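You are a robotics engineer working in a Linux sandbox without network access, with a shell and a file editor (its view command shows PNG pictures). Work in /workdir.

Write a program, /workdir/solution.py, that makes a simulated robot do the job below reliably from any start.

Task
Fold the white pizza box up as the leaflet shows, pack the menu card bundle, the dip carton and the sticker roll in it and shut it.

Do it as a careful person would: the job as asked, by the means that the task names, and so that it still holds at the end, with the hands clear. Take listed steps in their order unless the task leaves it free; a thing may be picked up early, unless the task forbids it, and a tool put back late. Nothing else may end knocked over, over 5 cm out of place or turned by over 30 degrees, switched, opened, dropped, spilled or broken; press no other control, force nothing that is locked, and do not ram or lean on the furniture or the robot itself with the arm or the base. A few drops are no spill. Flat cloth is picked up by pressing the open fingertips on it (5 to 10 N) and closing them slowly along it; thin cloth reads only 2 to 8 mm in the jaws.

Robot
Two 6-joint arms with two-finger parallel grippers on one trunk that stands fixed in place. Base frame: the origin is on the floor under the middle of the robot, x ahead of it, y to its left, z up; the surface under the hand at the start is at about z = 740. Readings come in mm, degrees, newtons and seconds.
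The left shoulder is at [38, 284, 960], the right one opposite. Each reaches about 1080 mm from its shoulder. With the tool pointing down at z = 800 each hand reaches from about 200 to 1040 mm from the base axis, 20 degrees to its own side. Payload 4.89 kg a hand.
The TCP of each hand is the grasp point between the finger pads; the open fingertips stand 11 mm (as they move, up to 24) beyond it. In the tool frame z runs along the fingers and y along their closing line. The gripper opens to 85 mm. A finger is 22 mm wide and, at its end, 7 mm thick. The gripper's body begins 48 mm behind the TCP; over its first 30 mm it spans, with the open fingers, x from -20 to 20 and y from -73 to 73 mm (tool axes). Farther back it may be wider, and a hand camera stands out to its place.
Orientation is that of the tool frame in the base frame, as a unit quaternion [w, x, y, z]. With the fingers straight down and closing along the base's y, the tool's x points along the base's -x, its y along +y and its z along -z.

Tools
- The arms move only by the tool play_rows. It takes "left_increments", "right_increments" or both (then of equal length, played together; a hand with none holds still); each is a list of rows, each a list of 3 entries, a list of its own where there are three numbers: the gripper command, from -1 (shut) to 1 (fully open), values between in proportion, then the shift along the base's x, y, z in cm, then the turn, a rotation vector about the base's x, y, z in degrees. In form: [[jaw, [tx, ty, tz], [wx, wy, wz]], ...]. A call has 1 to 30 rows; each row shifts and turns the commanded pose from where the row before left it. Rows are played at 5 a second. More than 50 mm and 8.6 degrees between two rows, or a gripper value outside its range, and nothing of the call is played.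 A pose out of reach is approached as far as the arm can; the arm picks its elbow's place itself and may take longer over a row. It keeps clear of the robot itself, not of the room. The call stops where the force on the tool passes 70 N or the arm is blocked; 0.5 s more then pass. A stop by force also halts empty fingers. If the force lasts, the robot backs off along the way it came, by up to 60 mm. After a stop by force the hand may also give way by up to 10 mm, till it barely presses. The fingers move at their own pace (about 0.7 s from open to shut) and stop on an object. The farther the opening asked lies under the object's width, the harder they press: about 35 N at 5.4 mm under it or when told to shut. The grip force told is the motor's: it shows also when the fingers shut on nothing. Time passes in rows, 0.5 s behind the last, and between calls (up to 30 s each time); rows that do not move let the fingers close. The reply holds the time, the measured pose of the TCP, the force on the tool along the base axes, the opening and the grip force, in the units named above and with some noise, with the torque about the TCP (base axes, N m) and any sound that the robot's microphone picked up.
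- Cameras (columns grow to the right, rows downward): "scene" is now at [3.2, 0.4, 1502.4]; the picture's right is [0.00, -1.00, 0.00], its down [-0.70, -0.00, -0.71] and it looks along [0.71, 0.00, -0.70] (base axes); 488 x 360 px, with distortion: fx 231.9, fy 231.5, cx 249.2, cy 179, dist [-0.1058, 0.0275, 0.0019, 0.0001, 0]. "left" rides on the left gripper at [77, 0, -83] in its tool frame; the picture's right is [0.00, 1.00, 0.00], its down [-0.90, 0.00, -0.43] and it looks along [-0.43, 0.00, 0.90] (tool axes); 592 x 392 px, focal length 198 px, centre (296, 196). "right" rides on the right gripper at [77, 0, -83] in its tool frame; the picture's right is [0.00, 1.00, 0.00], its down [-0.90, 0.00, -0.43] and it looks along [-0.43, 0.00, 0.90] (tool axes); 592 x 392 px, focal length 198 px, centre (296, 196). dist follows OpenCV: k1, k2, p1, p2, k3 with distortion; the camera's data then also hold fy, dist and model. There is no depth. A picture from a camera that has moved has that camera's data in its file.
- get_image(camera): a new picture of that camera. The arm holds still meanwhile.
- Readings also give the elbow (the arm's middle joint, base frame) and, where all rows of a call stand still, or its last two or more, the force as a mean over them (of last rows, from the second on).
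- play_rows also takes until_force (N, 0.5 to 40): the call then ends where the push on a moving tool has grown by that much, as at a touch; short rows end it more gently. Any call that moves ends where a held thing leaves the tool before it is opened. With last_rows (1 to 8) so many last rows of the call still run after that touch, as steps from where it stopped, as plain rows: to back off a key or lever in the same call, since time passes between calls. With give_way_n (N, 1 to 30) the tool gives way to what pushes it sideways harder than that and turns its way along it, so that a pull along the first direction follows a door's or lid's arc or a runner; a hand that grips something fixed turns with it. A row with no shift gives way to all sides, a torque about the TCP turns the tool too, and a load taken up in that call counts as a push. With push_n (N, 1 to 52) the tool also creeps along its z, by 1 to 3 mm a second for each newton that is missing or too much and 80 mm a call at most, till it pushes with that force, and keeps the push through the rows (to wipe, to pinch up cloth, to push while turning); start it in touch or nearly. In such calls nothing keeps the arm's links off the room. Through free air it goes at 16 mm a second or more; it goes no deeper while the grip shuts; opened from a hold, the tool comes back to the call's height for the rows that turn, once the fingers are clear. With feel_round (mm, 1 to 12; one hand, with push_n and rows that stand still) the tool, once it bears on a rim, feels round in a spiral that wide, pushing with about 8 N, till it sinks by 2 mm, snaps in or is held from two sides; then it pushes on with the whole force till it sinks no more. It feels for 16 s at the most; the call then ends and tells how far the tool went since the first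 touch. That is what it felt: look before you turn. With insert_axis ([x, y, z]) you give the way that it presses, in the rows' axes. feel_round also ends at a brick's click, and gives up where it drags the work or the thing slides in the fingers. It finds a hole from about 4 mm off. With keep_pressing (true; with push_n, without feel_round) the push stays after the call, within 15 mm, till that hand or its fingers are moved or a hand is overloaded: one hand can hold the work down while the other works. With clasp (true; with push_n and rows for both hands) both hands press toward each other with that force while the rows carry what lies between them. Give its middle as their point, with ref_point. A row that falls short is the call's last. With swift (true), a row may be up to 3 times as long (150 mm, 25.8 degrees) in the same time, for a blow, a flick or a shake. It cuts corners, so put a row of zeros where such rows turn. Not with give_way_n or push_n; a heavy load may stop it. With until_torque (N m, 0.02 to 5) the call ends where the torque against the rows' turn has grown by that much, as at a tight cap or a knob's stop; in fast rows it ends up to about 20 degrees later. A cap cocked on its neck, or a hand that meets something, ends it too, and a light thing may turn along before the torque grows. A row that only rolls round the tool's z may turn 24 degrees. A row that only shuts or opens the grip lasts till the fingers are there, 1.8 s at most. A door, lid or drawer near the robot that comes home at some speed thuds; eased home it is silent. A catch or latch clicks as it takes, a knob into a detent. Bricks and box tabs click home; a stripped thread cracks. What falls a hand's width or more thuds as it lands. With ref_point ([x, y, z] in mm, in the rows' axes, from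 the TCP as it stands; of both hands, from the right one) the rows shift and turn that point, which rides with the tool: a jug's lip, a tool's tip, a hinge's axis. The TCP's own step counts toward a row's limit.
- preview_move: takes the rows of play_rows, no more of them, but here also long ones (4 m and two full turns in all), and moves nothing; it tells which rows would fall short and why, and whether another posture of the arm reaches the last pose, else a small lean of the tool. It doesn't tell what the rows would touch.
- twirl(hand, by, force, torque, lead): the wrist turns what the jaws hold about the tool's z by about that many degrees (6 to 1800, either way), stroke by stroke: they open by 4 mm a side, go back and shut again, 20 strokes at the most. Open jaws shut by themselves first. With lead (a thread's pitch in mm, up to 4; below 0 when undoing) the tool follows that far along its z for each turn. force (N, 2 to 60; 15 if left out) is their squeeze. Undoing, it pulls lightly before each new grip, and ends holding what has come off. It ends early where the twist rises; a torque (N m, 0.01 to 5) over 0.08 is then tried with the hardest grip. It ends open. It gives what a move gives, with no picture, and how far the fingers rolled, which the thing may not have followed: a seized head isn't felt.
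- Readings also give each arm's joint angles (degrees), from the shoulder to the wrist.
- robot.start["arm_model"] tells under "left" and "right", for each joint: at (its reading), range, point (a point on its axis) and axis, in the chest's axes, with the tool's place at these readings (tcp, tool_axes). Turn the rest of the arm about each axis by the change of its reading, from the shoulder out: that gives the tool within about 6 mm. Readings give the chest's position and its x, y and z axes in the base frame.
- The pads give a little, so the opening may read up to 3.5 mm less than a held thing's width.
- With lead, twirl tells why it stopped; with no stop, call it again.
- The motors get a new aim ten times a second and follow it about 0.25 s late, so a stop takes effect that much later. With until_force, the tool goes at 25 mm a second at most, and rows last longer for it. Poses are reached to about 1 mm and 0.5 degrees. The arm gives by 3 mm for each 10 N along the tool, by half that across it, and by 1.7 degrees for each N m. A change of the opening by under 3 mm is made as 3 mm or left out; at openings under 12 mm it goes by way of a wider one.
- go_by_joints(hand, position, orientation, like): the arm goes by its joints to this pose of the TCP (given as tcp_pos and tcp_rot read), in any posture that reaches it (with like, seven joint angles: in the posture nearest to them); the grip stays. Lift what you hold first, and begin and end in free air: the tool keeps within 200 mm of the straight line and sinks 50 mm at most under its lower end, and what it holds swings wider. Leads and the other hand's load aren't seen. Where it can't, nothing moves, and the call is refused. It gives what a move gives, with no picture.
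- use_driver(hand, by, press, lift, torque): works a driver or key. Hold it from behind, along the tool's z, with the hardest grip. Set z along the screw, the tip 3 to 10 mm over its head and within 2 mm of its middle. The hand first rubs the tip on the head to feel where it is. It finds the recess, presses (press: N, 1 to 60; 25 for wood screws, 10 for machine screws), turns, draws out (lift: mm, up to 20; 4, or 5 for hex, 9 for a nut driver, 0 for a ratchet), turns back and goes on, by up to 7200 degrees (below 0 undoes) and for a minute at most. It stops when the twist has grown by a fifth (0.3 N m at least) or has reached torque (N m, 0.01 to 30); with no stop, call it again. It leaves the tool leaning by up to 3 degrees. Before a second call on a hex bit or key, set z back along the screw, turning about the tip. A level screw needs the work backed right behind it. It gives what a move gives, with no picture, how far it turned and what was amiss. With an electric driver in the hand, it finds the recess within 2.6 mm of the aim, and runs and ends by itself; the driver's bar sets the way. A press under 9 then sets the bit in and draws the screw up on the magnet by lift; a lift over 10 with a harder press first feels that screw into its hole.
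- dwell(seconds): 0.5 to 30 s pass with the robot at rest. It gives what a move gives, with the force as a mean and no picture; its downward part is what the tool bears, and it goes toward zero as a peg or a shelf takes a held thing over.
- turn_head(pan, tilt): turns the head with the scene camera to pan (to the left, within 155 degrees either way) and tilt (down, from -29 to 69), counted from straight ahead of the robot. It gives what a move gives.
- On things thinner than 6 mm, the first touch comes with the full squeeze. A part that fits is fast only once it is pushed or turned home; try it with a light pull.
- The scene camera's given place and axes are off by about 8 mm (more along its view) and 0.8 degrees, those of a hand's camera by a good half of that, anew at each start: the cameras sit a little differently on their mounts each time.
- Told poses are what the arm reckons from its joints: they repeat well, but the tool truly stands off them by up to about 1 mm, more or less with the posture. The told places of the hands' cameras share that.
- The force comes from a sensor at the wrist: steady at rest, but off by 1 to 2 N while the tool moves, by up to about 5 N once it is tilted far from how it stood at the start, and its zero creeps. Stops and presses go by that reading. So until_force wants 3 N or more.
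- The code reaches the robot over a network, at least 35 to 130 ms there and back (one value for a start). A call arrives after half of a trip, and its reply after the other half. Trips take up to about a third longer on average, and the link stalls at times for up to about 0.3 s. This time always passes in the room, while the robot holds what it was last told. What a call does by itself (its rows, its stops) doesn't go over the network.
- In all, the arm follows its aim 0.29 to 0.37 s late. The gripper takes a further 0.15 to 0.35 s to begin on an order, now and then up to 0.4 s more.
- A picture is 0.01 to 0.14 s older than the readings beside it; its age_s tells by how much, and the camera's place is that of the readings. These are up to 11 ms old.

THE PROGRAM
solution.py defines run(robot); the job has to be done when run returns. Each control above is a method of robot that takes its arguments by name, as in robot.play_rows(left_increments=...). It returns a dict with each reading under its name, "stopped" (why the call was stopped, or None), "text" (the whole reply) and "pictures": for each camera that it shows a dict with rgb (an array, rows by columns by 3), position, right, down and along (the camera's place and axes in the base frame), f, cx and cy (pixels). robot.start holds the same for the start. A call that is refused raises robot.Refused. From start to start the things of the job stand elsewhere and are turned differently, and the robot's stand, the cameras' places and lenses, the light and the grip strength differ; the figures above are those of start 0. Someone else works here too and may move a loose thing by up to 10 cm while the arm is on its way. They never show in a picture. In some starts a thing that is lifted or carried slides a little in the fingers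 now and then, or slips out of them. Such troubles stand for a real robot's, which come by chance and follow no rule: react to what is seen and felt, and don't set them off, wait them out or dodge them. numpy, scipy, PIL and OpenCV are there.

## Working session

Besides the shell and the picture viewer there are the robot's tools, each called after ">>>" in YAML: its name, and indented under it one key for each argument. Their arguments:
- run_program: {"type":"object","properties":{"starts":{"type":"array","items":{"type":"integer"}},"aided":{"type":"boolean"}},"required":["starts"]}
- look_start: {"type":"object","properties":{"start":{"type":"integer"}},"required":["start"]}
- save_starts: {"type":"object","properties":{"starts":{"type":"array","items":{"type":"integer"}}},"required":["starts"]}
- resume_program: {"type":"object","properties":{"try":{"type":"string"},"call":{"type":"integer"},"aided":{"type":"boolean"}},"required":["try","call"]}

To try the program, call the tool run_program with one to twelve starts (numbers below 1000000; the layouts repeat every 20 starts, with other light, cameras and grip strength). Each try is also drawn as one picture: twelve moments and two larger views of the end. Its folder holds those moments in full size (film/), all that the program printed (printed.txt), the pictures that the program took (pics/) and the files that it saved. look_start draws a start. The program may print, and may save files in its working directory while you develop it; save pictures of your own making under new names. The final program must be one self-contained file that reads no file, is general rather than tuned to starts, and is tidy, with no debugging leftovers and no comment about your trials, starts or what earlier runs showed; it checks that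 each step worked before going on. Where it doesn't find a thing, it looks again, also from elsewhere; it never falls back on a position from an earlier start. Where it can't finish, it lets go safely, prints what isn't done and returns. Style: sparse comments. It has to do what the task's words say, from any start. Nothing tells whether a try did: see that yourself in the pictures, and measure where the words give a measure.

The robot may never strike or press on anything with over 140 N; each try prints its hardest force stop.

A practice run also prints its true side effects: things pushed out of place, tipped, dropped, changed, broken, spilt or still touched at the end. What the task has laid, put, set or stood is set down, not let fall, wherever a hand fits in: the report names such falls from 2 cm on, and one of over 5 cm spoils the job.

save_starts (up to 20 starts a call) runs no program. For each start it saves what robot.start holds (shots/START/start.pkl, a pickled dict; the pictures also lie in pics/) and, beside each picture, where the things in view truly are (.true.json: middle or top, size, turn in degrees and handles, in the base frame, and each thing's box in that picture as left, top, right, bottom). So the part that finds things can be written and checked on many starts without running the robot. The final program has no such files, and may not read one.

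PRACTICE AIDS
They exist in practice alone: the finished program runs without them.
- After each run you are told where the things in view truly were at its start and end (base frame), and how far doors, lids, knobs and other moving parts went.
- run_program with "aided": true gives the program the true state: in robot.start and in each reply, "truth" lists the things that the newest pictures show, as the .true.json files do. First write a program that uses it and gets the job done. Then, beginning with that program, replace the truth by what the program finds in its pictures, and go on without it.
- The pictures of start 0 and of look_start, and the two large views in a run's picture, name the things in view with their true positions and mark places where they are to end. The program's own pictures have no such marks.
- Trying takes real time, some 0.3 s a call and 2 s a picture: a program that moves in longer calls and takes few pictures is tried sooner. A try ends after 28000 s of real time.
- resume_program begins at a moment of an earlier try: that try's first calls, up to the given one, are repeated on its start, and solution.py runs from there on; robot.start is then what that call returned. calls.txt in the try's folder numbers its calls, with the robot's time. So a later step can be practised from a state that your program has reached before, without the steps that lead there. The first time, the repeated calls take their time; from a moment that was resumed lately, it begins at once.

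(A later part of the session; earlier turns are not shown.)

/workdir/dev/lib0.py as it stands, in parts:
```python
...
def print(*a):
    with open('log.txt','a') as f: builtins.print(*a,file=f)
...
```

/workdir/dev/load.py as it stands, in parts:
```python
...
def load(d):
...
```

```bash
cd /workdir && cat src/d_fold.py
```

```text
class Folder:
    """The steps of the leaflet. One hand holds the card down while the other folds."""

    def __init__(self, rig, eyes):
        self.rig, self.eyes, self.box = rig, eyes, eyes.box
        self.lid_hand, self.front_hand = HANDS[::self.box.sign]

    def other(self, hand):
        return HANDS[1 - HANDS.index(hand)]

    def at(self, place, tilt=UPRIGHT, opening=0, corner=ZERO, roll=0):
        """Goal that puts a corner of the fingertips at a place in the box frame."""
        box = self.box
        tcp = vec(*place) - tilt @ (corner - finger_length(opening) * Z)
        return box.world(tcp), box.axes @ tilt @ rot(Z, roll) @ DOWN @ np.diag([1, box.sign, 1]), opening

    def travel(self, goals, height=145):
        self.rig.travel(goals, self.box.origin[2] + height, self.box.origin[2] + 90)

    def viewpoint(self, hand, clear_of=None):
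        side, y = (1, 240) if hand == self.lid_hand else (-1, -30)
        if clear_of is not None:
            y = side * max(side * y, side * clear_of + 140)
        return self.at((35, y, max(190, self.box.height() + 45 * (side > 0))), lean(6, 10 * side))

    def withdraw(self, first):
        for hand in (first, self.other(first)):
            self.rig.lift([hand], 40)
            beside = self.box.local(self.rig.tip(self.other(hand)))[1]
            self.travel({hand: self.viewpoint(hand, beside)}, max(145, self.box.height() + 60))

    def step(self, what, action, done, tries=TRIES):
        for _ in range(tries):
            try:
                action()
            except Trouble:
                self.rig.lift(HANDS, 70)
            self.travel({h: self.viewpoint(h) for h in HANDS}, self.box.height() + 70)
            if done():
                return
        raise Unfinished(what)

    def press(self, hand, place, tilt, newton, corner=ZERO, roll=0, height=145):
        """Come down on the card at that place and stay pressing."""
        rig = self.rig
        p, R, w = self.at(place, tilt, 0, corner, roll)
        self.travel({hand: (p + 20 * Z, R, w)}, height)
        if not rig.move({hand: [(p - 12 * Z, R, w)]}, until_force=3) or abs(rig.pose(hand)[0][2] - p[2]) > 9:
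            raise Trouble("the card is not under the hand")
        # The arm stretches outward as it bears down; drawing back keeps the card in place.
        back = np.append(ARM_AXIS[hand] - p[:2], 0)
        back *= 0.07 * newton / np.linalg.norm(back)
        rig.move({hand: [rig.shifted(hand, back * k) for k in (0.3, 0.6, 0.85, 1, 1)]},
                 push_n=newton, keep_pressing=True, insert_axis=[0, 0, -1])

    def hold(self, hand, place, tilt, newton, corner=ZERO, roll=0):
        worker, expected = self.other(hand), self.box.world(vec(*place))
        self.travel({worker: self.viewpoint(worker, place[1])})
        self.press(hand, place, tilt, newton, corner, roll)
        self.eyes.look([worker])
        if np.linalg.norm(self.box.world(vec(*place)) - expected) > 12:
            raise Trouble("the box has moved")

    def pry(self, hand, hinge, outward, length, roll, top=58):
        """Bite into a flat panel's edge and lever it up; it springs back to some 20 degrees."""
        rig, tilt = self.rig, rot(np.cross(Z, outward), 3)

        def edge(angle, bite, up):
            place = (vec(*hinge, 1.5 + up) + ((length - bite) * cosd(angle) + 1.5 * sind(angle)) * outward
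                     + ((length - bite) * sind(angle) - 1.5 * cosd(angle)) * Z)
            return self.at(place, tilt, 0, -11 * outward, roll)

        def thrust(angle):
            return rig.force(hand) @ self.box.axes @ (outward * cosd(angle) + Z * sind(angle))

        self.travel({hand: edge(0, -7, 10)})
        touched = rig.move({hand: [edge(0, -7, -7)]}, until_force=3)
        level = min(rig.aim[hand][0][2] - edge(0, -7, 0)[0][2], 1) - 2 if touched else -2
        rig.move({hand: [edge(0, bite, level) for bite in (0, 4, 8, 11)]})
        bite = 11 + np.clip((27 - thrust(0)) / 2.3, 0, 7)
        rig.move({hand: [edge(0, bite, level)]})
        if thrust(0) < 14:
            raise Trouble("no hold on the panel's edge")
        rig.move({hand: [edge(a, bite - np.interp(a, [35, top], [0, 4]), level) for a in np.linspace(0, top, 11)[1:]]})
        raised = thrust(top - 8) > 4
        rig.move({hand: [edge(0.8 * top, 0, level), edge(0.55 * top, -8, level)]})
        if not raised:
            raise Trouble("the panel slid off the finger")

    def sweep(self, hand, hinge, outward, length, roll, start, top, seconds, aside=ZERO):
        """Push a raised panel over and hold it: the crease keeps some 0.6 of that angle."""
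        def face(angle, gap=0.0):
            depth = np.interp(angle, [30, 90], [18, 13])
            radius, drop = (length - depth, 0) if angle > 90 else (length, depth)
            place = (vec(*hinge, 1.5) + (radius * cosd(angle) + 1.5 * sind(angle) + gap) * outward
                     + (radius * sind(angle) - 1.5 * cosd(angle) - drop) * Z)
            place[2] = max(place[2], 4)
            return self.at(place + aside * np.clip((angle - 60) / 50, 0, 1), UPRIGHT, 0, -11 * outward, roll)

        begin = face(start, length * (1 - cosd(start)) + 6)
        if np.linalg.norm(begin[0] - self.rig.aim[hand][0]) > 60:
            self.travel({hand: begin})
        angles = np.linspace(start, top, int((top - start) / 10) + 2)
        self.rig.move({hand: [begin] + [face(a, np.interp(a, [start, 80], [-3, 0])) for a in angles]})
        self.rig.wait(seconds)
        p, R, w = face(min(70, 0.45 * top), 8)
        self.rig.move({hand: [face(a) for a in np.linspace(top, 95, 4)[1:]] + [(p + 35 * Z, R, w)]})

    def fold(self, name, holder, spot, hinge, outward, length, top, enough, roll=0, aside=ZERO):
        worker, angles = self.other(holder), self.box.angles
        extra = iter((0, 8, 14, 14))

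        def action():
            self.hold(holder, (*spot, 3), lean(0, 25 if holder == self.lid_hand else -25), 50)
            start = min(angles[name], 60)
            if start < 18:
                self.pry(worker, hinge, outward, length, roll)
            more = next(extra) if start >= 60 else 0
            self.sweep(worker, hinge, outward, length, roll, max(start, 22), min(top + more, 180), 6, aside)
            self.withdraw(worker)

        self.step(f"the {name} is not folded", action, lambda: self.eyes.look(HANDS, [name])[name] >= enough)

    def sides(self):
        for word, s in SIDES:
            self.fold(f"{word} side", self.lid_hand, (-45 * s, 25), (86.5 * s, 20), s * X, 53.5, 160, 84, aside=-55 * Y)

    def wings_and_flap(self):
        for word, s in SIDES:
            self.fold(f"{word} wing", self.front_hand, (-45 * s, 220), (82 * s, 225), s * X, 44, 176, 94, aside=50 * Y)
        self.fold("flap", self.front_hand, (0, 200), (0, 317.7), Y, 44, 104, 42, roll=-90)

    def ear(self, side, end, wall):
        up, inward = vec(side * cosd(wall), 0, sind(wall)), vec(-side * sind(wall), 0, cosd(wall))

        def face(angle, radius=44, height=9):
            along = end * Y * cosd(angle) + inward * sind(angle)
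            normal = end * Y * sind(angle) - inward * cosd(angle)
            level = vec(*normal[:2], 0) / np.linalg.norm(normal[:2])
            place = vec(side * 86.5, end * 88.2, 1.5) + height * up + radius * along + 1.5 * normal
            return self.at(place + level * (11 * abs(level[0]) + 9 * abs(level[1])))

        hand = self.front_hand
        self.travel({hand: face(-45, 40, 20)}, 95)
        self.rig.move({hand: [face(a, 44, np.interp(a, [0, 90], [20, 9])) for a in np.linspace(-25, 155, 14)]})
        self.rig.wait(2)
        self.rig.move({hand: [face(a) for a in (135, 115, 95, 75, 62)]})
        self.rig.lift([hand], 60)

    def ears(self):
        angles = self.box.angles
        ears = {f"{word} {which} ear": (s, end, f"{word} side")
                for word, s in SIDES for which, end in (("front", -1), ("back", 1))}

        def action():
            self.hold(self.lid_hand, (0, 215, 3), lean(0, 15), 30, roll=-90)
            for name, (s, end, wall) in ears.items():
                if angles[name] < 70:
                    self.ear(s, end, angles[wall])
            self.withdraw(self.front_hand)

        self.step("the ears are not folded in", action, lambda: min(self.eyes.look(HANDS, ears).values()) >= 70)

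    def front(self):
        rig, hand, helper, x = self.rig, self.front_hand, self.lid_hand, 45

        def straddle(y, z, tilt, opening):
            return self.at((x, y, z), lean(0, -tilt), opening, -opening / 2 * Y)

        def action():
            self.hold(helper, (0, 50, 3), lean(0, 25), 48)
            if self.box.angles["front wall"] < 20:
                if self.box.angles["inner wall"] < 12:
                    self.pry(hand, (0, -148), -Y, 53.5, 90, top=60)
                else:
                    self.travel({hand: self.at((0, -215, 4), corner=11 * Y, roll=90)})
                over = ((-206, 4), (-196, 4), (-190, 14), (-183, 26), (-174, 38), (-163, 50), (-150, 60), (-135, 68),
                        (-120, 73), (-105, 76), (-90, 77), (-75, 77), (-62, 74), (-90, 80), (-120, 85), (-160, 90))
                rig.move({hand: [self.at((0, y, z), corner=11 * Y, roll=90) for y, z in over]})
            # The outer finger stands the front wall up, the inner one lays the inner wall over.
            self.travel({hand: straddle(-235, 18, 40, 50)}, 125)
            for key in ((-195, 29, 40, 50), (-165, 38, 40, 50), (-135, 42, 40, 50), (-115, 44, 40, 50), (-96, 45, 40, 50),
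                        (-95, 45, 28, 46), (-95, 43, 16, 40), (-95, 39, 7, 34), (-95, 32, 0, 30)):
                rig.move({hand: [straddle(*key)]}, step=15)
            rig.move({hand: [self.at((x, -88, 28), opening=w) for w in (20, 20, 20, 20, 0, 0, 0, 0)]})
            rig.move({hand: [self.at((x, -88, 18))]})
            rig.move({hand: [self.at((x, -88, 18), opening=16)] * 4 + [self.at((x, -88, 12), opening=16)]})
            rig.grip(hand, 10)
            rig.lift([helper], 40)
            self.travel({helper: self.at((-70, 0, 80), lean(-35, 12), corner=-11 * X)}, 90)
            self.press(helper, (-60, -87, 57), lean(-35, 12), 35, -11 * X, height=90)
            rig.grip(hand, 0)
            rig.grip(hand, 24)
            rig.wait(1)
            rig.lift([helper], 35)
            rig.move({helper: [self.at((-70, 20, 85), lean(-35, 12), corner=-11 * X)]})
            self.withdraw(helper)

        def seat():
            self.press(hand, (0, -88, 56), UPRIGHT, 40, roll=90)
            rig.wait(1)
            self.withdraw(hand)

        def locked():
            if self.eyes.front_stands() and rig.clicks < 2:
                seat()
            return self.eyes.front_stands() and rig.clicks >= 2

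        rig.clicks = 0
        self.step("the inner wall's tabs have not clicked home", action, locked)

    def back_wall(self):
        """Stand the back wall up by the flap, then lay the lid back far enough to pack."""
        rig, hand, angles = self.rig, self.lid_hand, self.box.angles

        def pinch(angle, opening, out=0):
            slope = min(angle + angles["flap"], 125)
            place = BACK_HINGE + 226.2 * rot(X, angle) @ Y + (22 + out) * rot(X, slope) @ Y
            return self.at(place, rot(X, slope - 90) @ lean(-18, 0), opening)

        def action():
            self.hold(self.front_hand, (0, -10, 3), lean(-5, -14), 35)
            start = angles["back wall"] + 0.77 * angles["lid"]
            self.travel({hand: pinch(start, 34, 40)}, self.box.height() + 70)
            rig.move({hand: [pinch(start, 34)] * 2 + [pinch(start, 0)] * 6})
            if rig.reading[hand + "_width"] < 1:
                raise Trouble("the flap is not in the jaws")
            rig.move({hand: [pinch(a, 0) for a in np.linspace(start, 90, 19)]})
            rig.move({hand: [pinch(a, 0) for a in np.linspace(85, 16, 12)]})
            rig.wait(3)
            rig.move({hand: [pinch(16, 34)] * 5 + [pinch(20, 34, 45)]})
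            angles["back wall"] = 30
            self.withdraw(hand)

        self.step("the back wall is not folded", action, lambda: self.eyes.look(HANDS, LID)["back wall"] >= 9)

    def shut(self):
        rig, hand, tucker, angles = self.rig, self.lid_hand, self.front_hand, self.box.angles

        def push(wall, lid, radius, tilt=30, opening=85):
            place = BACK_HINGE + rot(X, wall) @ (53 * Y + rot(X, lid) @ vec(0, radius, -1.5))
            place[2] = max(place[2], 16 + opening * sind(tilt))
            return self.at(place, lean(0, tilt), opening, -(opening / 2 + 6.5) * Y)

        def corner(lid):
            """One finger on the lid, the other against the back wall."""
            return push(90, lid, 81.7 / sind(lid))

        def tuck(lid, flap, radius, gap=0):
            place = BACK_HINGE + 53 * Z + rot(X, 90 + lid) @ (173.2 * Y + rot(X, flap) @ vec(0, radius, -1.5 - gap))
            return self.at(place, lean(0, -40), 0, vec(0, 9.5, 2.5))

        def action():
            self.hold(tucker, (0, -88, 55), lean(0, -45), 25, -6.5 * Y)
            start, bend, flap = angles["back wall"], angles["lid"], angles["flap"]
            self.travel({hand: push(start - 8, bend, 235, 42, 0)}, self.box.height() + 70)
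            closing = [(start - 8, bend, 160, 42, 0)] + [(wall, max(lid, bend), *rest) for wall, lid, *rest in (
                (20, 0, 158, 42, 0), (35, 0, 155, 40, 40), (50, 0, 150, 40), (70, 5, 130, 40), (85, 10, 105, 35),
                (90, 20, 85), (90, 35, 78), (90, 50, 78)) if wall > start]
            rig.move({hand: [push(*key) for key in closing]}, step=15)
            rig.lift([tucker], 22)
            rig.move({tucker: [self.at((0, -150, 100), lean(0, -45))]}, step=15)
            rig.move({hand: [push(90, 60, 78), push(90, 67, 82)]}, step=10)
            rig.move({tucker: [tuck(65, flap, 26, 22), tuck(65, flap, 24, 6)]})
            rig.move({tucker: [tuck(65, f, 24) for f in np.linspace(flap + 10, 118, 9)], hand: [corner(67)]}, step=8)
            down = ((68, 24), (71, 23), (74, 21), (77, 19), (80, 16))
            rig.move({tucker: [tuck(lid, 118, r) for lid, r in down], hand: [corner(lid + 1) for lid, _ in down]}, step=12)
            rig.move({tucker: [rig.shifted(tucker, self.box.axes @ vec(0, -12, 4)), self.at((0, -130, 100), lean(0, -40))]}, step=10)
            rig.move({hand: [corner(84), corner(86), corner(88)]}, step=8)
            rig.wait(1)
            rig.move({hand: [rig.shifted(hand, self.box.axes @ vec(0, 8, 10)), rig.shifted(hand, self.box.axes @ vec(0, 60, 120))]})

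        self.step("the lid is not shut", action, self.eyes.lid_is_shut)
```

```bash
cd /workdir && cat dev/shim.py dev/aided1.py dev/load.py dev/last
```

```text
import pickle, builtins
np.set_printoptions(precision=1,suppress=True,linewidth=200)
def log(*a):
    with open('log.txt','a') as f: builtins.print(*a,file=f)
TRUE={}; SEEN=[]
def note(r):
    if r.get('truth'):
        SEEN[:]=[t['name'].replace('white pizza box ','') for t in r['truth']]
        for n,t in zip(SEEN,r['truth']): TRUE[n]=t
_call=Rig.call
def call(s,control,**k):
    r=_call(s,control,**k); note(r)
    if control!='get_image':
        extra=[l for l in r['text'].split('\n') if l and not l.startswith(('left_','right_','t:','chest','head','left joints','right joints','stopped','pictures','stops so far'))]
        if extra: log('  >>',r.get('t'),[e[:150] for e in extra])
        if r.get('stopped') and ('until_force' not in k or 'held' in r['stopped']): log('STOP',r['t'],r['stopped'][:110])
    return r
Rig.call=call
def true_pose():
    T=TRUE; c=vec(*T['white pizza box']['centre'][:2]); a=np.radians(T['white pizza box']['yaw'])
    M={'left side':(-86.5,0),'right side':(86.5,0),'front wall':(0,-91.5),'back wall':(0,91.5)}
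    if 'back wall' in SEEN and abs(T['back wall']['now'])<1: M.update({'lid':(0,144.5)})
    P=[(M[n],T[n]['pivot'][:2]) for n in M if n in SEEN]+[((0,0),c)]
    m,p=np.array([q[0] for q in P],float),np.array([q[1] for q in P],float)
    dm,dp=m-m.mean(0),p-p.mean(0)
    if len(P)>2: a=np.arctan2((dm[:,0]*dp[:,1]-dm[:,1]*dp[:,0]).sum(),(dm*dp).sum())
    R=np.array([[np.cos(a),-np.sin(a)],[np.sin(a),np.cos(a)]])
    return vec(*(p.mean(0)-R@m.mean(0)),np.degrees(a))
def true_angles(sign,only=None):
    out={}
    for n,t in TRUE.items():
        if 'now' in t and (only is None or n in only):
            a,b=('near','far')[::sign]
            out[n.replace('left',a).replace('right',b).replace('lid wing','wing').replace('lid flap','flap')]=t['now']
    return out
def brief(A): return ' '.join((''.join(w[0] for w in n.split()) if ' ' in n else n)+'=%.0f'%a for n,a in A.items())
def show(rig,tag,names=(),hands=HANDS,sign=1):
    A=true_angles(sign)
    log(tag,'t',rig.reading['t'],*[f"| {h[0]} e{rig.pose(h)[0]-rig.aim[h][0]} F{vec(*rig.reading[h+'_force'])} w{rig.reading[h+'_width']}" for h in hands],'|',brief({n:A[n] for n in names if n in A}))
SHOTS=[]
def record(rig,hand,tag):
    r=rig.call('get_image',camera=hand); p=dict(r['pictures'][hand])
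    p['png']=cv2.imencode('.png',p.pop('rgb'))[1]
    SHOTS.append(dict(tag=tag,hand=hand,pic=p,poses={h:(*rig.pose(h),rig.reading[h+'_width']) for h in HANDS},truth=pickle.loads(pickle.dumps(TRUE)),seen=list(SEEN),t=rig.reading['t'],pose=true_pose()))
    with open('shots.pkl','ab') as f: pickle.dump(SHOTS[-1],f)
def trace(names,sign=1):
    _move=Rig.move
    def move(s,paths,*a,**k):
        r=_move(s,paths,*a,**k)
        show(s,'mv %s z%s'%(r,[round(float(s.tip(h)[2])-740,1) for h in paths]),names,list(paths),sign); return r
    Rig.move=move
Trouble.__init__=lambda s,*a: (log('TROUBLE',*a),Exception.__init__(s,*a))[1]
class Eyes:
    def __init__(s,rig):
        s.rig=rig; note(rig.robot.start)
        if 'white pizza box' not in SEEN: rig.call('get_image',camera='scene')
        s.box=Box(*true_pose()); s.box.angles.update(true_angles(s.box.sign))
    def look(s,hands,names=(),tag=''):
        for h in hands: record(s.rig,h,tag or ','.join(names))
        s.box.put(*true_pose()); s.box.angles.update(true_angles(s.box.sign))
        A={n:s.box.angles[n] for n in names}
        if names or tag: log('look',tag,s.rig.reading['t'],s.box.pose(),brief(A))
        return A
    def front_stands(s):
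        A=s.look(HANDS,CHAIN); return A['front wall']>85
    def lid_is_shut(s):
        A=s.look(HANDS,LID); return A['back wall']+A['lid']>174
def survey(rig,eyes):
    def down(x,y,z,roll=0,tilt=UPRIGHT): return vec(x,y,z),tilt@rot(Z,roll)@DOWN,0
    rig.travel({'left':down(600,300,1100),'right':down(600,-300,1100)},1100)
    eyes.look(HANDS,tag='survey')
    c=eyes.box.world(vec(0,80,0))
    for z,roll,t in ((1040,0,0),(960,75,0),(960,-75,0),(900,0,20)):
        rig.travel({h:down(min(c[0],740),c[1]+170*s,z,roll*s,lean(-t,10*s)) for h,s in zip(HANDS,(1,-1))},z)
        eyes.look(HANDS,tag='calib')
def drag(rig,eyes,F,goal):
    box=eyes.box
    for it in range(5):
        now=box.pose(); d=goal-now; d[2]=wrap(d[2])
        log('drag',now,d)
        if np.hypot(*d[:2])<25 and abs(d[2])<4: return
        spots={F.front_hand:(vec(0,-70,3),-15),F.lid_hand:(vec(0,260,3),15)}
        def grips(k,up=0):
            box.put(*(now+k*d)); g={h:F.at(p+up*Z,lean(0,t)) for h,(p,t) in spots.items()}; box.put(*now); return g
        F.travel(grips(0,12))
        rig.move({h:[g] for h,g in grips(0,-8).items()},until_force=3)
        rig.move({h:[rig.shifted(h)]*4 for h in HANDS},push_n=10,insert_axis=[0,0,-1]); show(rig,'pressed')
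        dz={h:rig.pose(h)[0][2]-grips(0)[h][0][2] for h in HANDS}
        for h in HANDS: rig.aim[h]=(*rig.pose(h),0)
        ks=np.linspace(0,1.1,int(max(np.hypot(*d[:2])/12,abs(d[2])/2.5))+3)[1:]
        rig.move({h:[grips(k,dz[h])[h] for k in ks] for h in HANDS},push_n=10,insert_axis=[0,0,-1]); show(rig,'dragged')
        for h in HANDS: rig.aim[h]=(*rig.pose(h),0)
        rig.move({h:[rig.shifted(h,35*Z)] for h in HANDS})
        box.put(*(now+d)); F.travel({h:F.viewpoint(h) for h in HANDS}); eyes.look(HANDS,tag='drag')
def run(robot):
    rig=Rig(robot); eyes=Eyes(rig); F=Folder(rig,eyes); box=eyes.box
    survey(rig,eyes)
    x,y,yaw=box.pose()
    drag(rig,eyes,F,vec(min(x-10,720),np.clip(y,-70*box.sign-60,-70*box.sign+60),0 if box.sign>0 else 180))
    F.travel({h:F.viewpoint(h) for h in HANDS}); eyes.look(HANDS,tag='flat')
    try:
        for f in (F.sides,F.ears,F.front,F.wings_and_flap,F.back_wall,F.shut): f()
    except Unfinished as e: log('UNFINISHED',e)
import pickle,cv2,numpy as np
def load(d):
    S=[]
    with open(d+'/shots.pkl','rb') as f:
        try:
            while 1: S.append(pickle.load(f))
        except EOFError: pass
    for s in S: s['pic']['rgb']=cv2.imdecode(s['pic']['png'],1)
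    return S
#!/bin/bash
# dev/last [n]: logs of the newest n runs
for d in $(ls -d /workdir/runs/* | tail -${1:-1}); do echo "== $d"; cut -c1-300 $d/log.txt | sed -e 's/  */ /g'; grep -A12 Traceback $d/printed.txt | tail -6; done
```

```bash
cd /workdir && cat > tmp/ls.py <<'E'
import sys; sys.path.insert(0,'dev')
from load import load
import numpy as np
np.set_printoptions(precision=1,suppress=True,linewidth=200)
for d in sys.argv[1:]:
    S=load(d); print(d,len(S))
    for i,s in enumerate(S):
        A={n:t['now'] for n,t in s['truth'].items() if 'now' in t}
        print(i,s['tag'][:14],s['hand'][0],int(s['t']),np.array(s['pic']['position']).round(),s['pose'],' '.join(''.join(w[0] for w in n.split())+'%.0f'%a for n,a in A.items() if abs(a)>3))
E
python tmp/ls.py runs/040_start8 runs/044_start9 runs/045_start9 | cut -c1-220; cat tmp/mont.py; python - <<'E'
import json
d=json.load(open('shots/0/pics/'+sorted(__import__('os').listdir('shots/0/pics'))[2]))
print(sorted(__import__('os').listdir('shots/0/pics')))
print(json.dumps(d)[:2500])
E
```

```text
runs/040_start8 26
0 survey l 2 [ 523.  300. 1183.] [ 772.8 -269.3   33.5] 
1 survey r 2 [ 524. -299. 1183.] [ 772.8 -269.3   33.5] 
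2 calib l 5 [ 652.  -19. 1121.] [ 772.8 -269.3   33.5] 
3 calib r 5 [ 652. -388. 1122.] [ 772.8 -269.3   33.5] 
4 calib l 8 [ 709.  -93. 1054.] [ 772.8 -269.3   33.5] 
5 calib r 8 [ 709. -314. 1055.] [ 772.8 -269.3   33.5] 
6 calib l 13 [ 708.   54. 1029.] [ 772.8 -269.3   33.5] 
7 calib r 13 [ 709. -460. 1029.] [ 772.8 -269.3   33.5] 
8 calib l 16 [628. -21. 949.] [ 772.8 -269.3   33.5] 
9 calib r 16 [ 628. -385.  951.] [ 772.8 -269.3   33.5] 
10 drag l 28 [ 699.  129. 1017.] [ 724.6 -134.1    2.1] 
11 drag r 28 [ 699. -177. 1018.] [ 724.6 -134.1    2.1] 
12 flat l 30 [ 694.  124. 1017.] [ 724.6 -134.1    2.2] 
13 flat r 30 [ 705. -182. 1018.] [ 724.6 -134.1    2.2] 
14  r 38 [ 707. -266. 1018.] [ 724.6 -134.4    2.2] 
15 near side l 68 [ 693.  122. 1022.] [ 726.9 -133.4    2.4] 
16 near side r 68 [ 706. -185. 1022.] [ 726.9 -133.4    2.4] 
17  r 76 [ 711. -268. 1022.] [ 726.8 -133.4    2.4] 
18 near side l 106 [ 694.  124. 1021.] [ 728.9 -132.3    2.7] 
19 near side r 106 [ 709. -182. 1021.] [ 728.9 -132.3    2.7] 
20  r 113 [ 713. -266. 1022.] [ 729.  -132.6    2.7] 
21 near side l 143 [ 695.  124. 1022.] [ 730.6 -131.5    2.9] 
22 near side r 143 [ 711. -183. 1021.] [ 730.6 -131.5    2.9] 
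23  r 151 [ 716. -266. 1022.] [ 731.1 -131.6    3. ] 
24 near side l 182 [ 697.  126. 1021.] [ 732.2 -130.6    3. ] 
25 near side r 182 [ 713. -181. 1021.] [ 732.2 -130.6    3. ] 
runs/044_start9 54
0 survey l 1 [ 523.  300. 1183.] [ 696.6  189.2 -178.9] 
1 survey r 1 [ 524. -300. 1183.] [ 696.6  189.2 -178.9] 
2 calib l 4 [ 621.  294. 1121.] [ 696.7  189.4 -178.9] 
3 calib r 4 [ 621.  -76. 1122.] [ 696.7  189.4 -178.9] 
4 calib l 6 [ 678.  220. 1054.] [ 696.7  189.4 -178.9] 
5 calib r 6 [ 679.   -1. 1054.] [ 696.7  189.4 -178.9] 
6 calib l 11 [ 677.  366. 1028.] [ 696.7  189.4 -178.9] 
7 calib r 11 [ 680. -148. 1029.] [ 696.7  189.4 -178.9] 
8 calib l 15 [597. 290. 950.] [ 696.7  189.4 -178.9] 
9 calib r 15 [598. -72. 950.] [ 696.7  189.4 -178.9] 
10 drag l 24 [ 655.  178. 1040.] [689.7 129.6 179.7] 
11 drag r 24 [ 656. -131. 1039.] [689.7 129.6 179.7] 
12 flat l 25 [ 659.  178. 1039.] [689.7 129.6 179.7] 
13 flat r 25 [ 658. -131. 1039.] [689.7 129.6 179.7] 
14  l 32 [ 659.  264. 1040.] [690.1 129.6 179.7] 
15 near side l 64 [ 660.  178. 1044.] [690.9 128.2 179.5] rfe-32 rs90 rbe-32
16 near side r 64 [ 659. -130. 1044.] [690.9 128.2 179.5] rfe-32 rs90 rbe-32
17  l 71 [ 660.  261. 1044.] [690.9 127.9 179.5] rfe-32 rs90 rbe-32
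18 far side l 103 [ 662.  178. 1042.] [688.2 126.9 180. ] rfe-32 rs90 lfe-14 ls86 rbe-32 lbe-14
19 far side r 103 [ 659. -130. 1044.] [688.2 126.9 180. ] rfe-32 rs90 lfe-14 ls86 rbe-32 lbe-14
20  l 111 [ 658.  176. 1043.] [688.2 126.9 180. ] rfe-32 rs90 lfe-14 ls86 rbe-32 lbe-14
21 near front ear l 166 [ 659.  174. 1044.] [693.8 126.4 178.9] rfe88 rs83 lfe81 ls84 rbe88 lbe82
22 near front ear r 166 [ 658. -132. 1043.] [693.8 126.4 178.9] rfe88 rs83 lfe81 ls84 rbe88 lbe82
23  l 173 [ 665.  234. 1044.] [693.8 126.4 178.9] rfe88 rs83 lfe81 ls84 rbe88 lbe82
24 front wall,wal l 238 [ 664.  175. 1042.] [694.4 126.9 178.6] rfe90 fw90 rs89 wt90 iw89 lfe90 ls89 rbe88 lbe82
25 front wall,wal r 238 [ 659. -133. 1044.] [694.4 126.9 178.6] rfe90 fw90 rs89 wt90 iw89 lfe90 ls89 rbe88 lbe82
26 front wall,wal l 238 [ 664.  175. 1042.] [694.4 126.9 178.6] rfe90 fw90 rs89 wt90 iw89 lfe90 ls89 rbe88 lbe82
27 front wall,wal r 238 [ 659. -133. 1044.] [694.4 126.9 178.6] rfe90 fw90 rs89 wt90 iw89 lfe90 ls89 rbe88 lbe82
28  r 246 [ 655. -252. 1045.] [694.3 126.8 178.7] rfe90 fw90 rs89 wt90 iw89 lfe90 ls89 rbe88 lbe82
29 near wing l 278 [ 664.  176. 1043.] [694.6 129.4 178.4] rfe90 fw90 rs89 wt90 iw89 lfe90 ls89 rbe88 rlw100 lbe82
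30 near wing r 278 [ 658. -134. 1044.] [694.6 129.4 178.4] rfe90 fw90 rs89 wt90 iw89 lfe90 ls89 rbe88 rlw100 lbe82
31  r 286 [ 653. -250. 1045.] [694.7 129.4 178.4] rfe90 fw90 rs89 wt90 iw89 lfe90 ls89 rbe88 rlw100 lbe82
32 far wing l 318 [ 665.  179. 1043.] [694.1 130.6 178.3] rfe90 fw90 rs89 wt90 iw89 lfe90 ls89 rbe88 rlw100 llw101 lbe82
33 far wing r 318 [ 657. -131. 1043.] [694.1 130.6 178.3] rfe90 fw90 rs89 wt90 iw89 lfe90 ls89 rbe88 rlw100 llw101 lbe82
34  r 325 [ 652. -229. 1044.] [694.2 130.6 178.1] rfe90 fw90 rs89 wt90 iw89 lfe90 ls89 rbe88 rlw100 llw101 lbe82
35 flap l 359 [ 665.  180. 1043.] [695.8 133.8 178.1] rfe90 fw90 rs89 wt90 iw89 lfe90 lf55 ls89 rbe88 rlw100 llw101 lbe82
36 flap r 359 [ 656. -128. 1043.] [695.8 133.8 178.1] rfe90 fw90 rs89 wt90 iw89 lfe90 lf55 ls89 rbe88 rlw100 llw101 lbe82
37  r 366 [ 656. -125. 1044.] [695.7 133.9 178. ] rfe90 fw90 rs89 wt90 iw89 lfe90 lf55 ls89 rbe88 rlw100 llw101 lbe82
38 back wall,lid, l 398 [ 667.  184. 1042.] [692.2 103.7 178.2] rfe90 fw90 rs89 wt91 iw88 lfe90 lf55 ls89 rbe88 rlw100 l7 llw101 lbe82
39 back wall,lid, r 398 [ 658. -124. 1044.] [692.2 103.7 178.2] rfe90 fw90 rs89 wt91 iw88 lfe90 lf55 ls89 rbe88 rlw100 l7 llw101 lbe82
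40  r 405 [ 654. -154. 1044.] [692.4 103.9 178.6] rfe90 fw89 rs89 wt91 iw88 lfe90 lf55 ls89 rbe87 rlw100 l7 llw101 lbe82
41 back wall,lid, r 429 [ 655. -162. 1139.] [692.2 100.4 178.5] rfe90 fw90 rs89 wt92 iw88 lfe90 lf50 ls89 rbe87 rlw100 l31 llw101 lbe82
42 back wall,lid, l 436 [ 663.  150. 1043.] [693.2 103.1 178.7] rfe90 fw90 rs89 wt91 iw88 lfe90 lf50 ls89 rbe87 rlw100 l29 llw101 lbe82
43 back wall,lid, r 436 [ 656. -159. 1043.] [693.2 103.1 178.7] rfe90 fw90 rs89 wt91 iw88 lfe90 lf50 ls89 rbe87 rlw100 l29 llw101 lbe82
44  r 444 [ 657. -156. 1044.] [693.2 103.6 178.5] rfe90 fw90 rs89 wt91 iw88 lfe90 lf50 ls89 rbe87 rlw100 l29 llw101 lbe82
45 back wall,lid, r 468 [ 657. -155. 1148.] [693.4 102.  178.6] rfe90 fw89 rs89 wt91 iw88 lfe90 lf43 ls89 rbe87 bw7 rlw100 l32 llw101 lbe82
46 back wall,lid, l 475 [ 665.  152. 1043.] [695.2 103.1 178.7] rfe90 fw90 rs89 wt91 iw88 lfe90 lf43 ls89 rbe87 bw7 rlw100 l30 llw101 lbe82
47 back wall,lid, r 475 [ 657. -157. 1057.] [695.2 103.1 178.7] rfe90 fw90 rs89 wt91 iw88 lfe90 lf43 ls89 rbe87 bw7 rlw100 l30 llw101 lbe82
48  r 482 [ 659. -156. 1053.] [695.3 103.1 178.8] rfe90 fw90 rs89 wt91 iw88 lfe90 lf43 ls89 rbe87 bw7 rlw100 l30 llw101 lbe82
49 back wall,lid, l 490 [ 666.  153. 1043.] [694.8 103.8 178.7] rfe90 fw90 rs89 wt91 iw88 lfe90 lf43 ls89 rbe87 bw7 rlw100 l30 llw101 lbe82
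50 back wall,lid, r 490 [ 661. -156. 1053.] [694.8 103.8 178.7] rfe90 fw90 rs89 wt91 iw88 lfe90 lf43 ls89 rbe87 bw7 rlw100 l30 llw101 lbe82
51  r 497 [ 659. -155. 1053.] [695.3 103.9 178.8] rfe90 fw90 rs89 wt91 iw88 lfe90 lf43 ls89 rbe87 bw7 rlw100 l30 llw101 lbe82
52 back wall,lid, l 505 [ 665.  154. 1043.] [694.6 104.1 178.9] rfe90 fw90 rs89 wt91 iw88 lfe90 lf43 ls89 rbe87 bw7 rlw100 l30 llw101 lbe82
53 back wall,lid, r 505 [ 660. -155. 1052.] [694.6 104.1 178.9] rfe90 fw90 rs89 wt91 iw88 lfe90 lf43 ls89 rbe87 bw7 rlw100 l30 llw101 lbe82
runs/045_start9 8
0  l 359 [ 665.  180. 1043.] [695.8 133.8 178.1] wt90 ls89 lfe90 llw101 iw89 fw90 lf55 rfe90 lbe82 rlw100
1  r 359 [ 656. -128. 1043.] [695.8 133.8 178.1] wt90 ls89 lfe90 llw101 iw89 fw90 lf55 rfe90 lbe82 rlw100
2  r 368 [ 656. -125. 1044.] [695.8 133.8 178.1] wt90 ls89 lfe90 llw101 iw89 fw90 lf55 rfe90 lbe82 rlw100 rs89 rbe88
3 back wall,lid, l 398 [ 667.  183. 1043.] [695.7 134.2 177.9] wt90 ls89 lfe90 llw101 iw89 fw90 lf55 rfe90 lbe82 rlw100 rs89 rbe88 bw18
4 back wall,lid, r 398 [ 657. -124. 1057.] [695.7 134.2 177.9] wt90 ls89 lfe90 llw101 iw89 fw90 lf55 rfe90 lbe82 rlw100 rs89 rbe88 bw18
5  r 405 [ 656. -125. 1043.] [695.7 134.1 178. ] wt90 ls89 lfe90 llw101 iw89 fw90 lf55 rfe90 lbe82 rlw100 rs89 rbe88 bw18
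6 back wall,lid, l 435 [ 667.  185. 1044.] [694.9 136.4 178.2] wt90 ls89 lfe90 llw100 iw89 fw90 lf88 rfe90 l92 lbe89 rlw100 rs89 rbe89 bw88
7 back wall,lid, r 435 [ 656. -124. 1042.] [694.9 136.4 178.2] wt90 ls89 lfe90 llw100 iw89 fw90 lf88 rfe90 l92 lbe89 rlw100 rs89 rbe89 bw88
import sys, cv2, numpy as np
def mont(files, out, cols, scale=1.0):
    ims=[cv2.imread(f) for f in files]
    ims=[cv2.resize(i,None,fx=scale,fy=scale,interpolation=cv2.INTER_CUBIC if scale>1 else cv2.INTER_AREA) for i in ims]
    h=max(i.shape[0] for i in ims); w=max(i.shape[1] for i in ims)
    rows=(len(ims)+cols-1)//cols
    M=np.zeros((rows*h,cols*w,3),np.uint8)
    for k,(i,f) in enumerate(zip(ims,files)):
        M[(k//cols)*h:(k//cols)*h+i.shape[0],(k%cols)*w:(k%cols)*w+i.shape[1]]=i
        cv2.putText(M,'/'.join(f.split('/')[-3:])[-34:],((k%cols)*w+3,(k//cols)*h+12),0,0.4,(0,255,255),1)
    cv2.imwrite(out,M)
if __name__=='__main__':
    mont(sys.argv[4:],sys.argv[1],int(sys.argv[2]),float(sys.argv[3]))
['000_left.json', '000_left.png', '000_left.true.json', '000_right.json', '000_right.png', '000_right.true.json', '000_scene.json', '000_scene.png', '000_scene.true.json']
{"time_s": 0.0, "things": [{"name": "white pizza box", "centre": [698.0, -120.0, 741.0], "size": [173.0, 183.0, 3.0], "yaw": -13.0, "tilt": 0, "foot_top_z": [740.0, 743.0], "box": [55, 107, 181, 223]}, {"name": "menu card bundle", "centre": [751.0, 433.0, 749.0], "size": [90.0, 54.0, 18.0], "yaw": -164.0, "tilt": 0, "foot_top_z": [740.0, 758.0], "box": [416, 174, 455, 227]}, {"name": "white pizza box inside", "top": [699.0, -118.0, 743.0], "size": [146.0, 146.0], "yaw": -13.0}, {"name": "dip carton", "centre": [906.0, -384.0, 752.0], "size": [50.0, 50.0, 24.0], "yaw": -28.0, "tilt": 0, "foot_top_z": [740.0, 764.0], "box":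 [18, 249, 57, 280]}, {"name": "sticker roll", "centre": [688.0, -443.0, 751.0], "size": [52.0, 52.0, 22.0], "yaw": 106.0, "tilt": 0, "foot_top_z": [740.0, 762.0]}, {"name": "white pizza box left lid wing", "centre": [651.0, 132.0, 741.0], "handles": [[638.0, 148.0, 741.0]], "moves": "turns", "axis": [0.23, 0.97, 0.0], "pivot": [671.0, 124.0, 741.0], "now": 0.0, "shut_open": [90.0, 0.0], "box": [215, 125, 309, 167]}, {"name": "white pizza box lid flap", "centre": [775.0, 211.0, 741.0], "handles": [[778.0, 226.0, 741.0]], "moves": "turns", "axis": [0.97, -0.23, 0.0], "pivot": [770.0, 190.0, 741.0], "now": 0.0, "shut_open": [90.0, 0.0], "box": [293, 171, 334, 240]}, {"name": "white pizza box lid", "centre": [751.0, 106.0, 741.0], "moves": "turns", "axis": [0.97, -0.23, 0.0], "pivot": [731.0, 21.0, 741.0], "now": 0.0, "shut_open": [90.0, 0.0], "box": [208, 145, 313, 242]}, {"name": "white pizza box left back ear", "centre": [615.0, 20.0, 741.0], "handles": [[630.0, 40.0, 741.0]], "moves": "turns", "axis": [0.97, -0.23, 0.0], "pivot": [607.0, -8.0, 741.0], "now": 0.0, "shut_open": [90.0, 0.0], "box": [175, 101, 215, 141]}, {"name": "white pizza box back wall", "centre": [725.0, -4.0, 741.0], "moves": "turns", "axis": [0.97, -0.23, 0.0], "pivot": [719.0, -30.0, 741.0], "now": -0.0, "shut_open": [90.0, 0.0], "box": [178, 135, 212, 228]}, {"name": "white pizza box right lid wing", "centre": [851.0, 86.0, 741.0], "handles": [[870.0, 94.0, 741.0]], "moves": "turns", "axis": [-0.23, -0.97, 0.0], "pivot": [830.0, 87.0, 741.0], "now": 0.0, "shut_open": [90.0, 0.0], "box": [211, 227, 288, 256]}, {"name": "white pizza box inner wall", "centre": [658.0, -293.0, 741.0], "handles": [[654.0, -310.0, 741.0]], "moves": "turns", "axis": [-0.97, 0.23, 0.0], "pivot": [664.0, -267.0, 741.0], "now":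 -0.0, "shut_open": [90.0, 0.0], "box": [0, 98, 47, 197]}, {"name"
```

```bash
cd /workdir && cat > tmp/show.py <<'E'
import sys; sys.path.insert(0,'dev')
from load import load
import numpy as np, cv2
def grid(ims,cols,out='tmp/m.png'):
    h=max(i.shape[0] for i in ims); w=max(i.shape[1] for i in ims)
    rows=(len(ims)+cols-1)//cols
    M=np.zeros((rows*h,cols*w,3),np.uint8)
    for k,i in enumerate(ims): M[(k//cols)*h:(k//cols)*h+i.shape[0],(k%cols)*w:(k%cols)*w+i.shape[1]]=i
    cv2.imwrite(out,M[...,::-1])
if __name__=='__main__':
    ims=[]
    for a in sys.argv[2:]:
        d,ii=a.split(':'); import glob; S=load(glob.glob('runs/%s_*'%d)[0])
        for i in ii.split(','): ims.append(S[int(i)]['pic']['rgb'])
    grid(ims,int(sys.argv[1]))
E
python tmp/show.py 3 044:0,1,8,12,13,21,24,35,36 045:3,6,7
```

```text
(no output)
```

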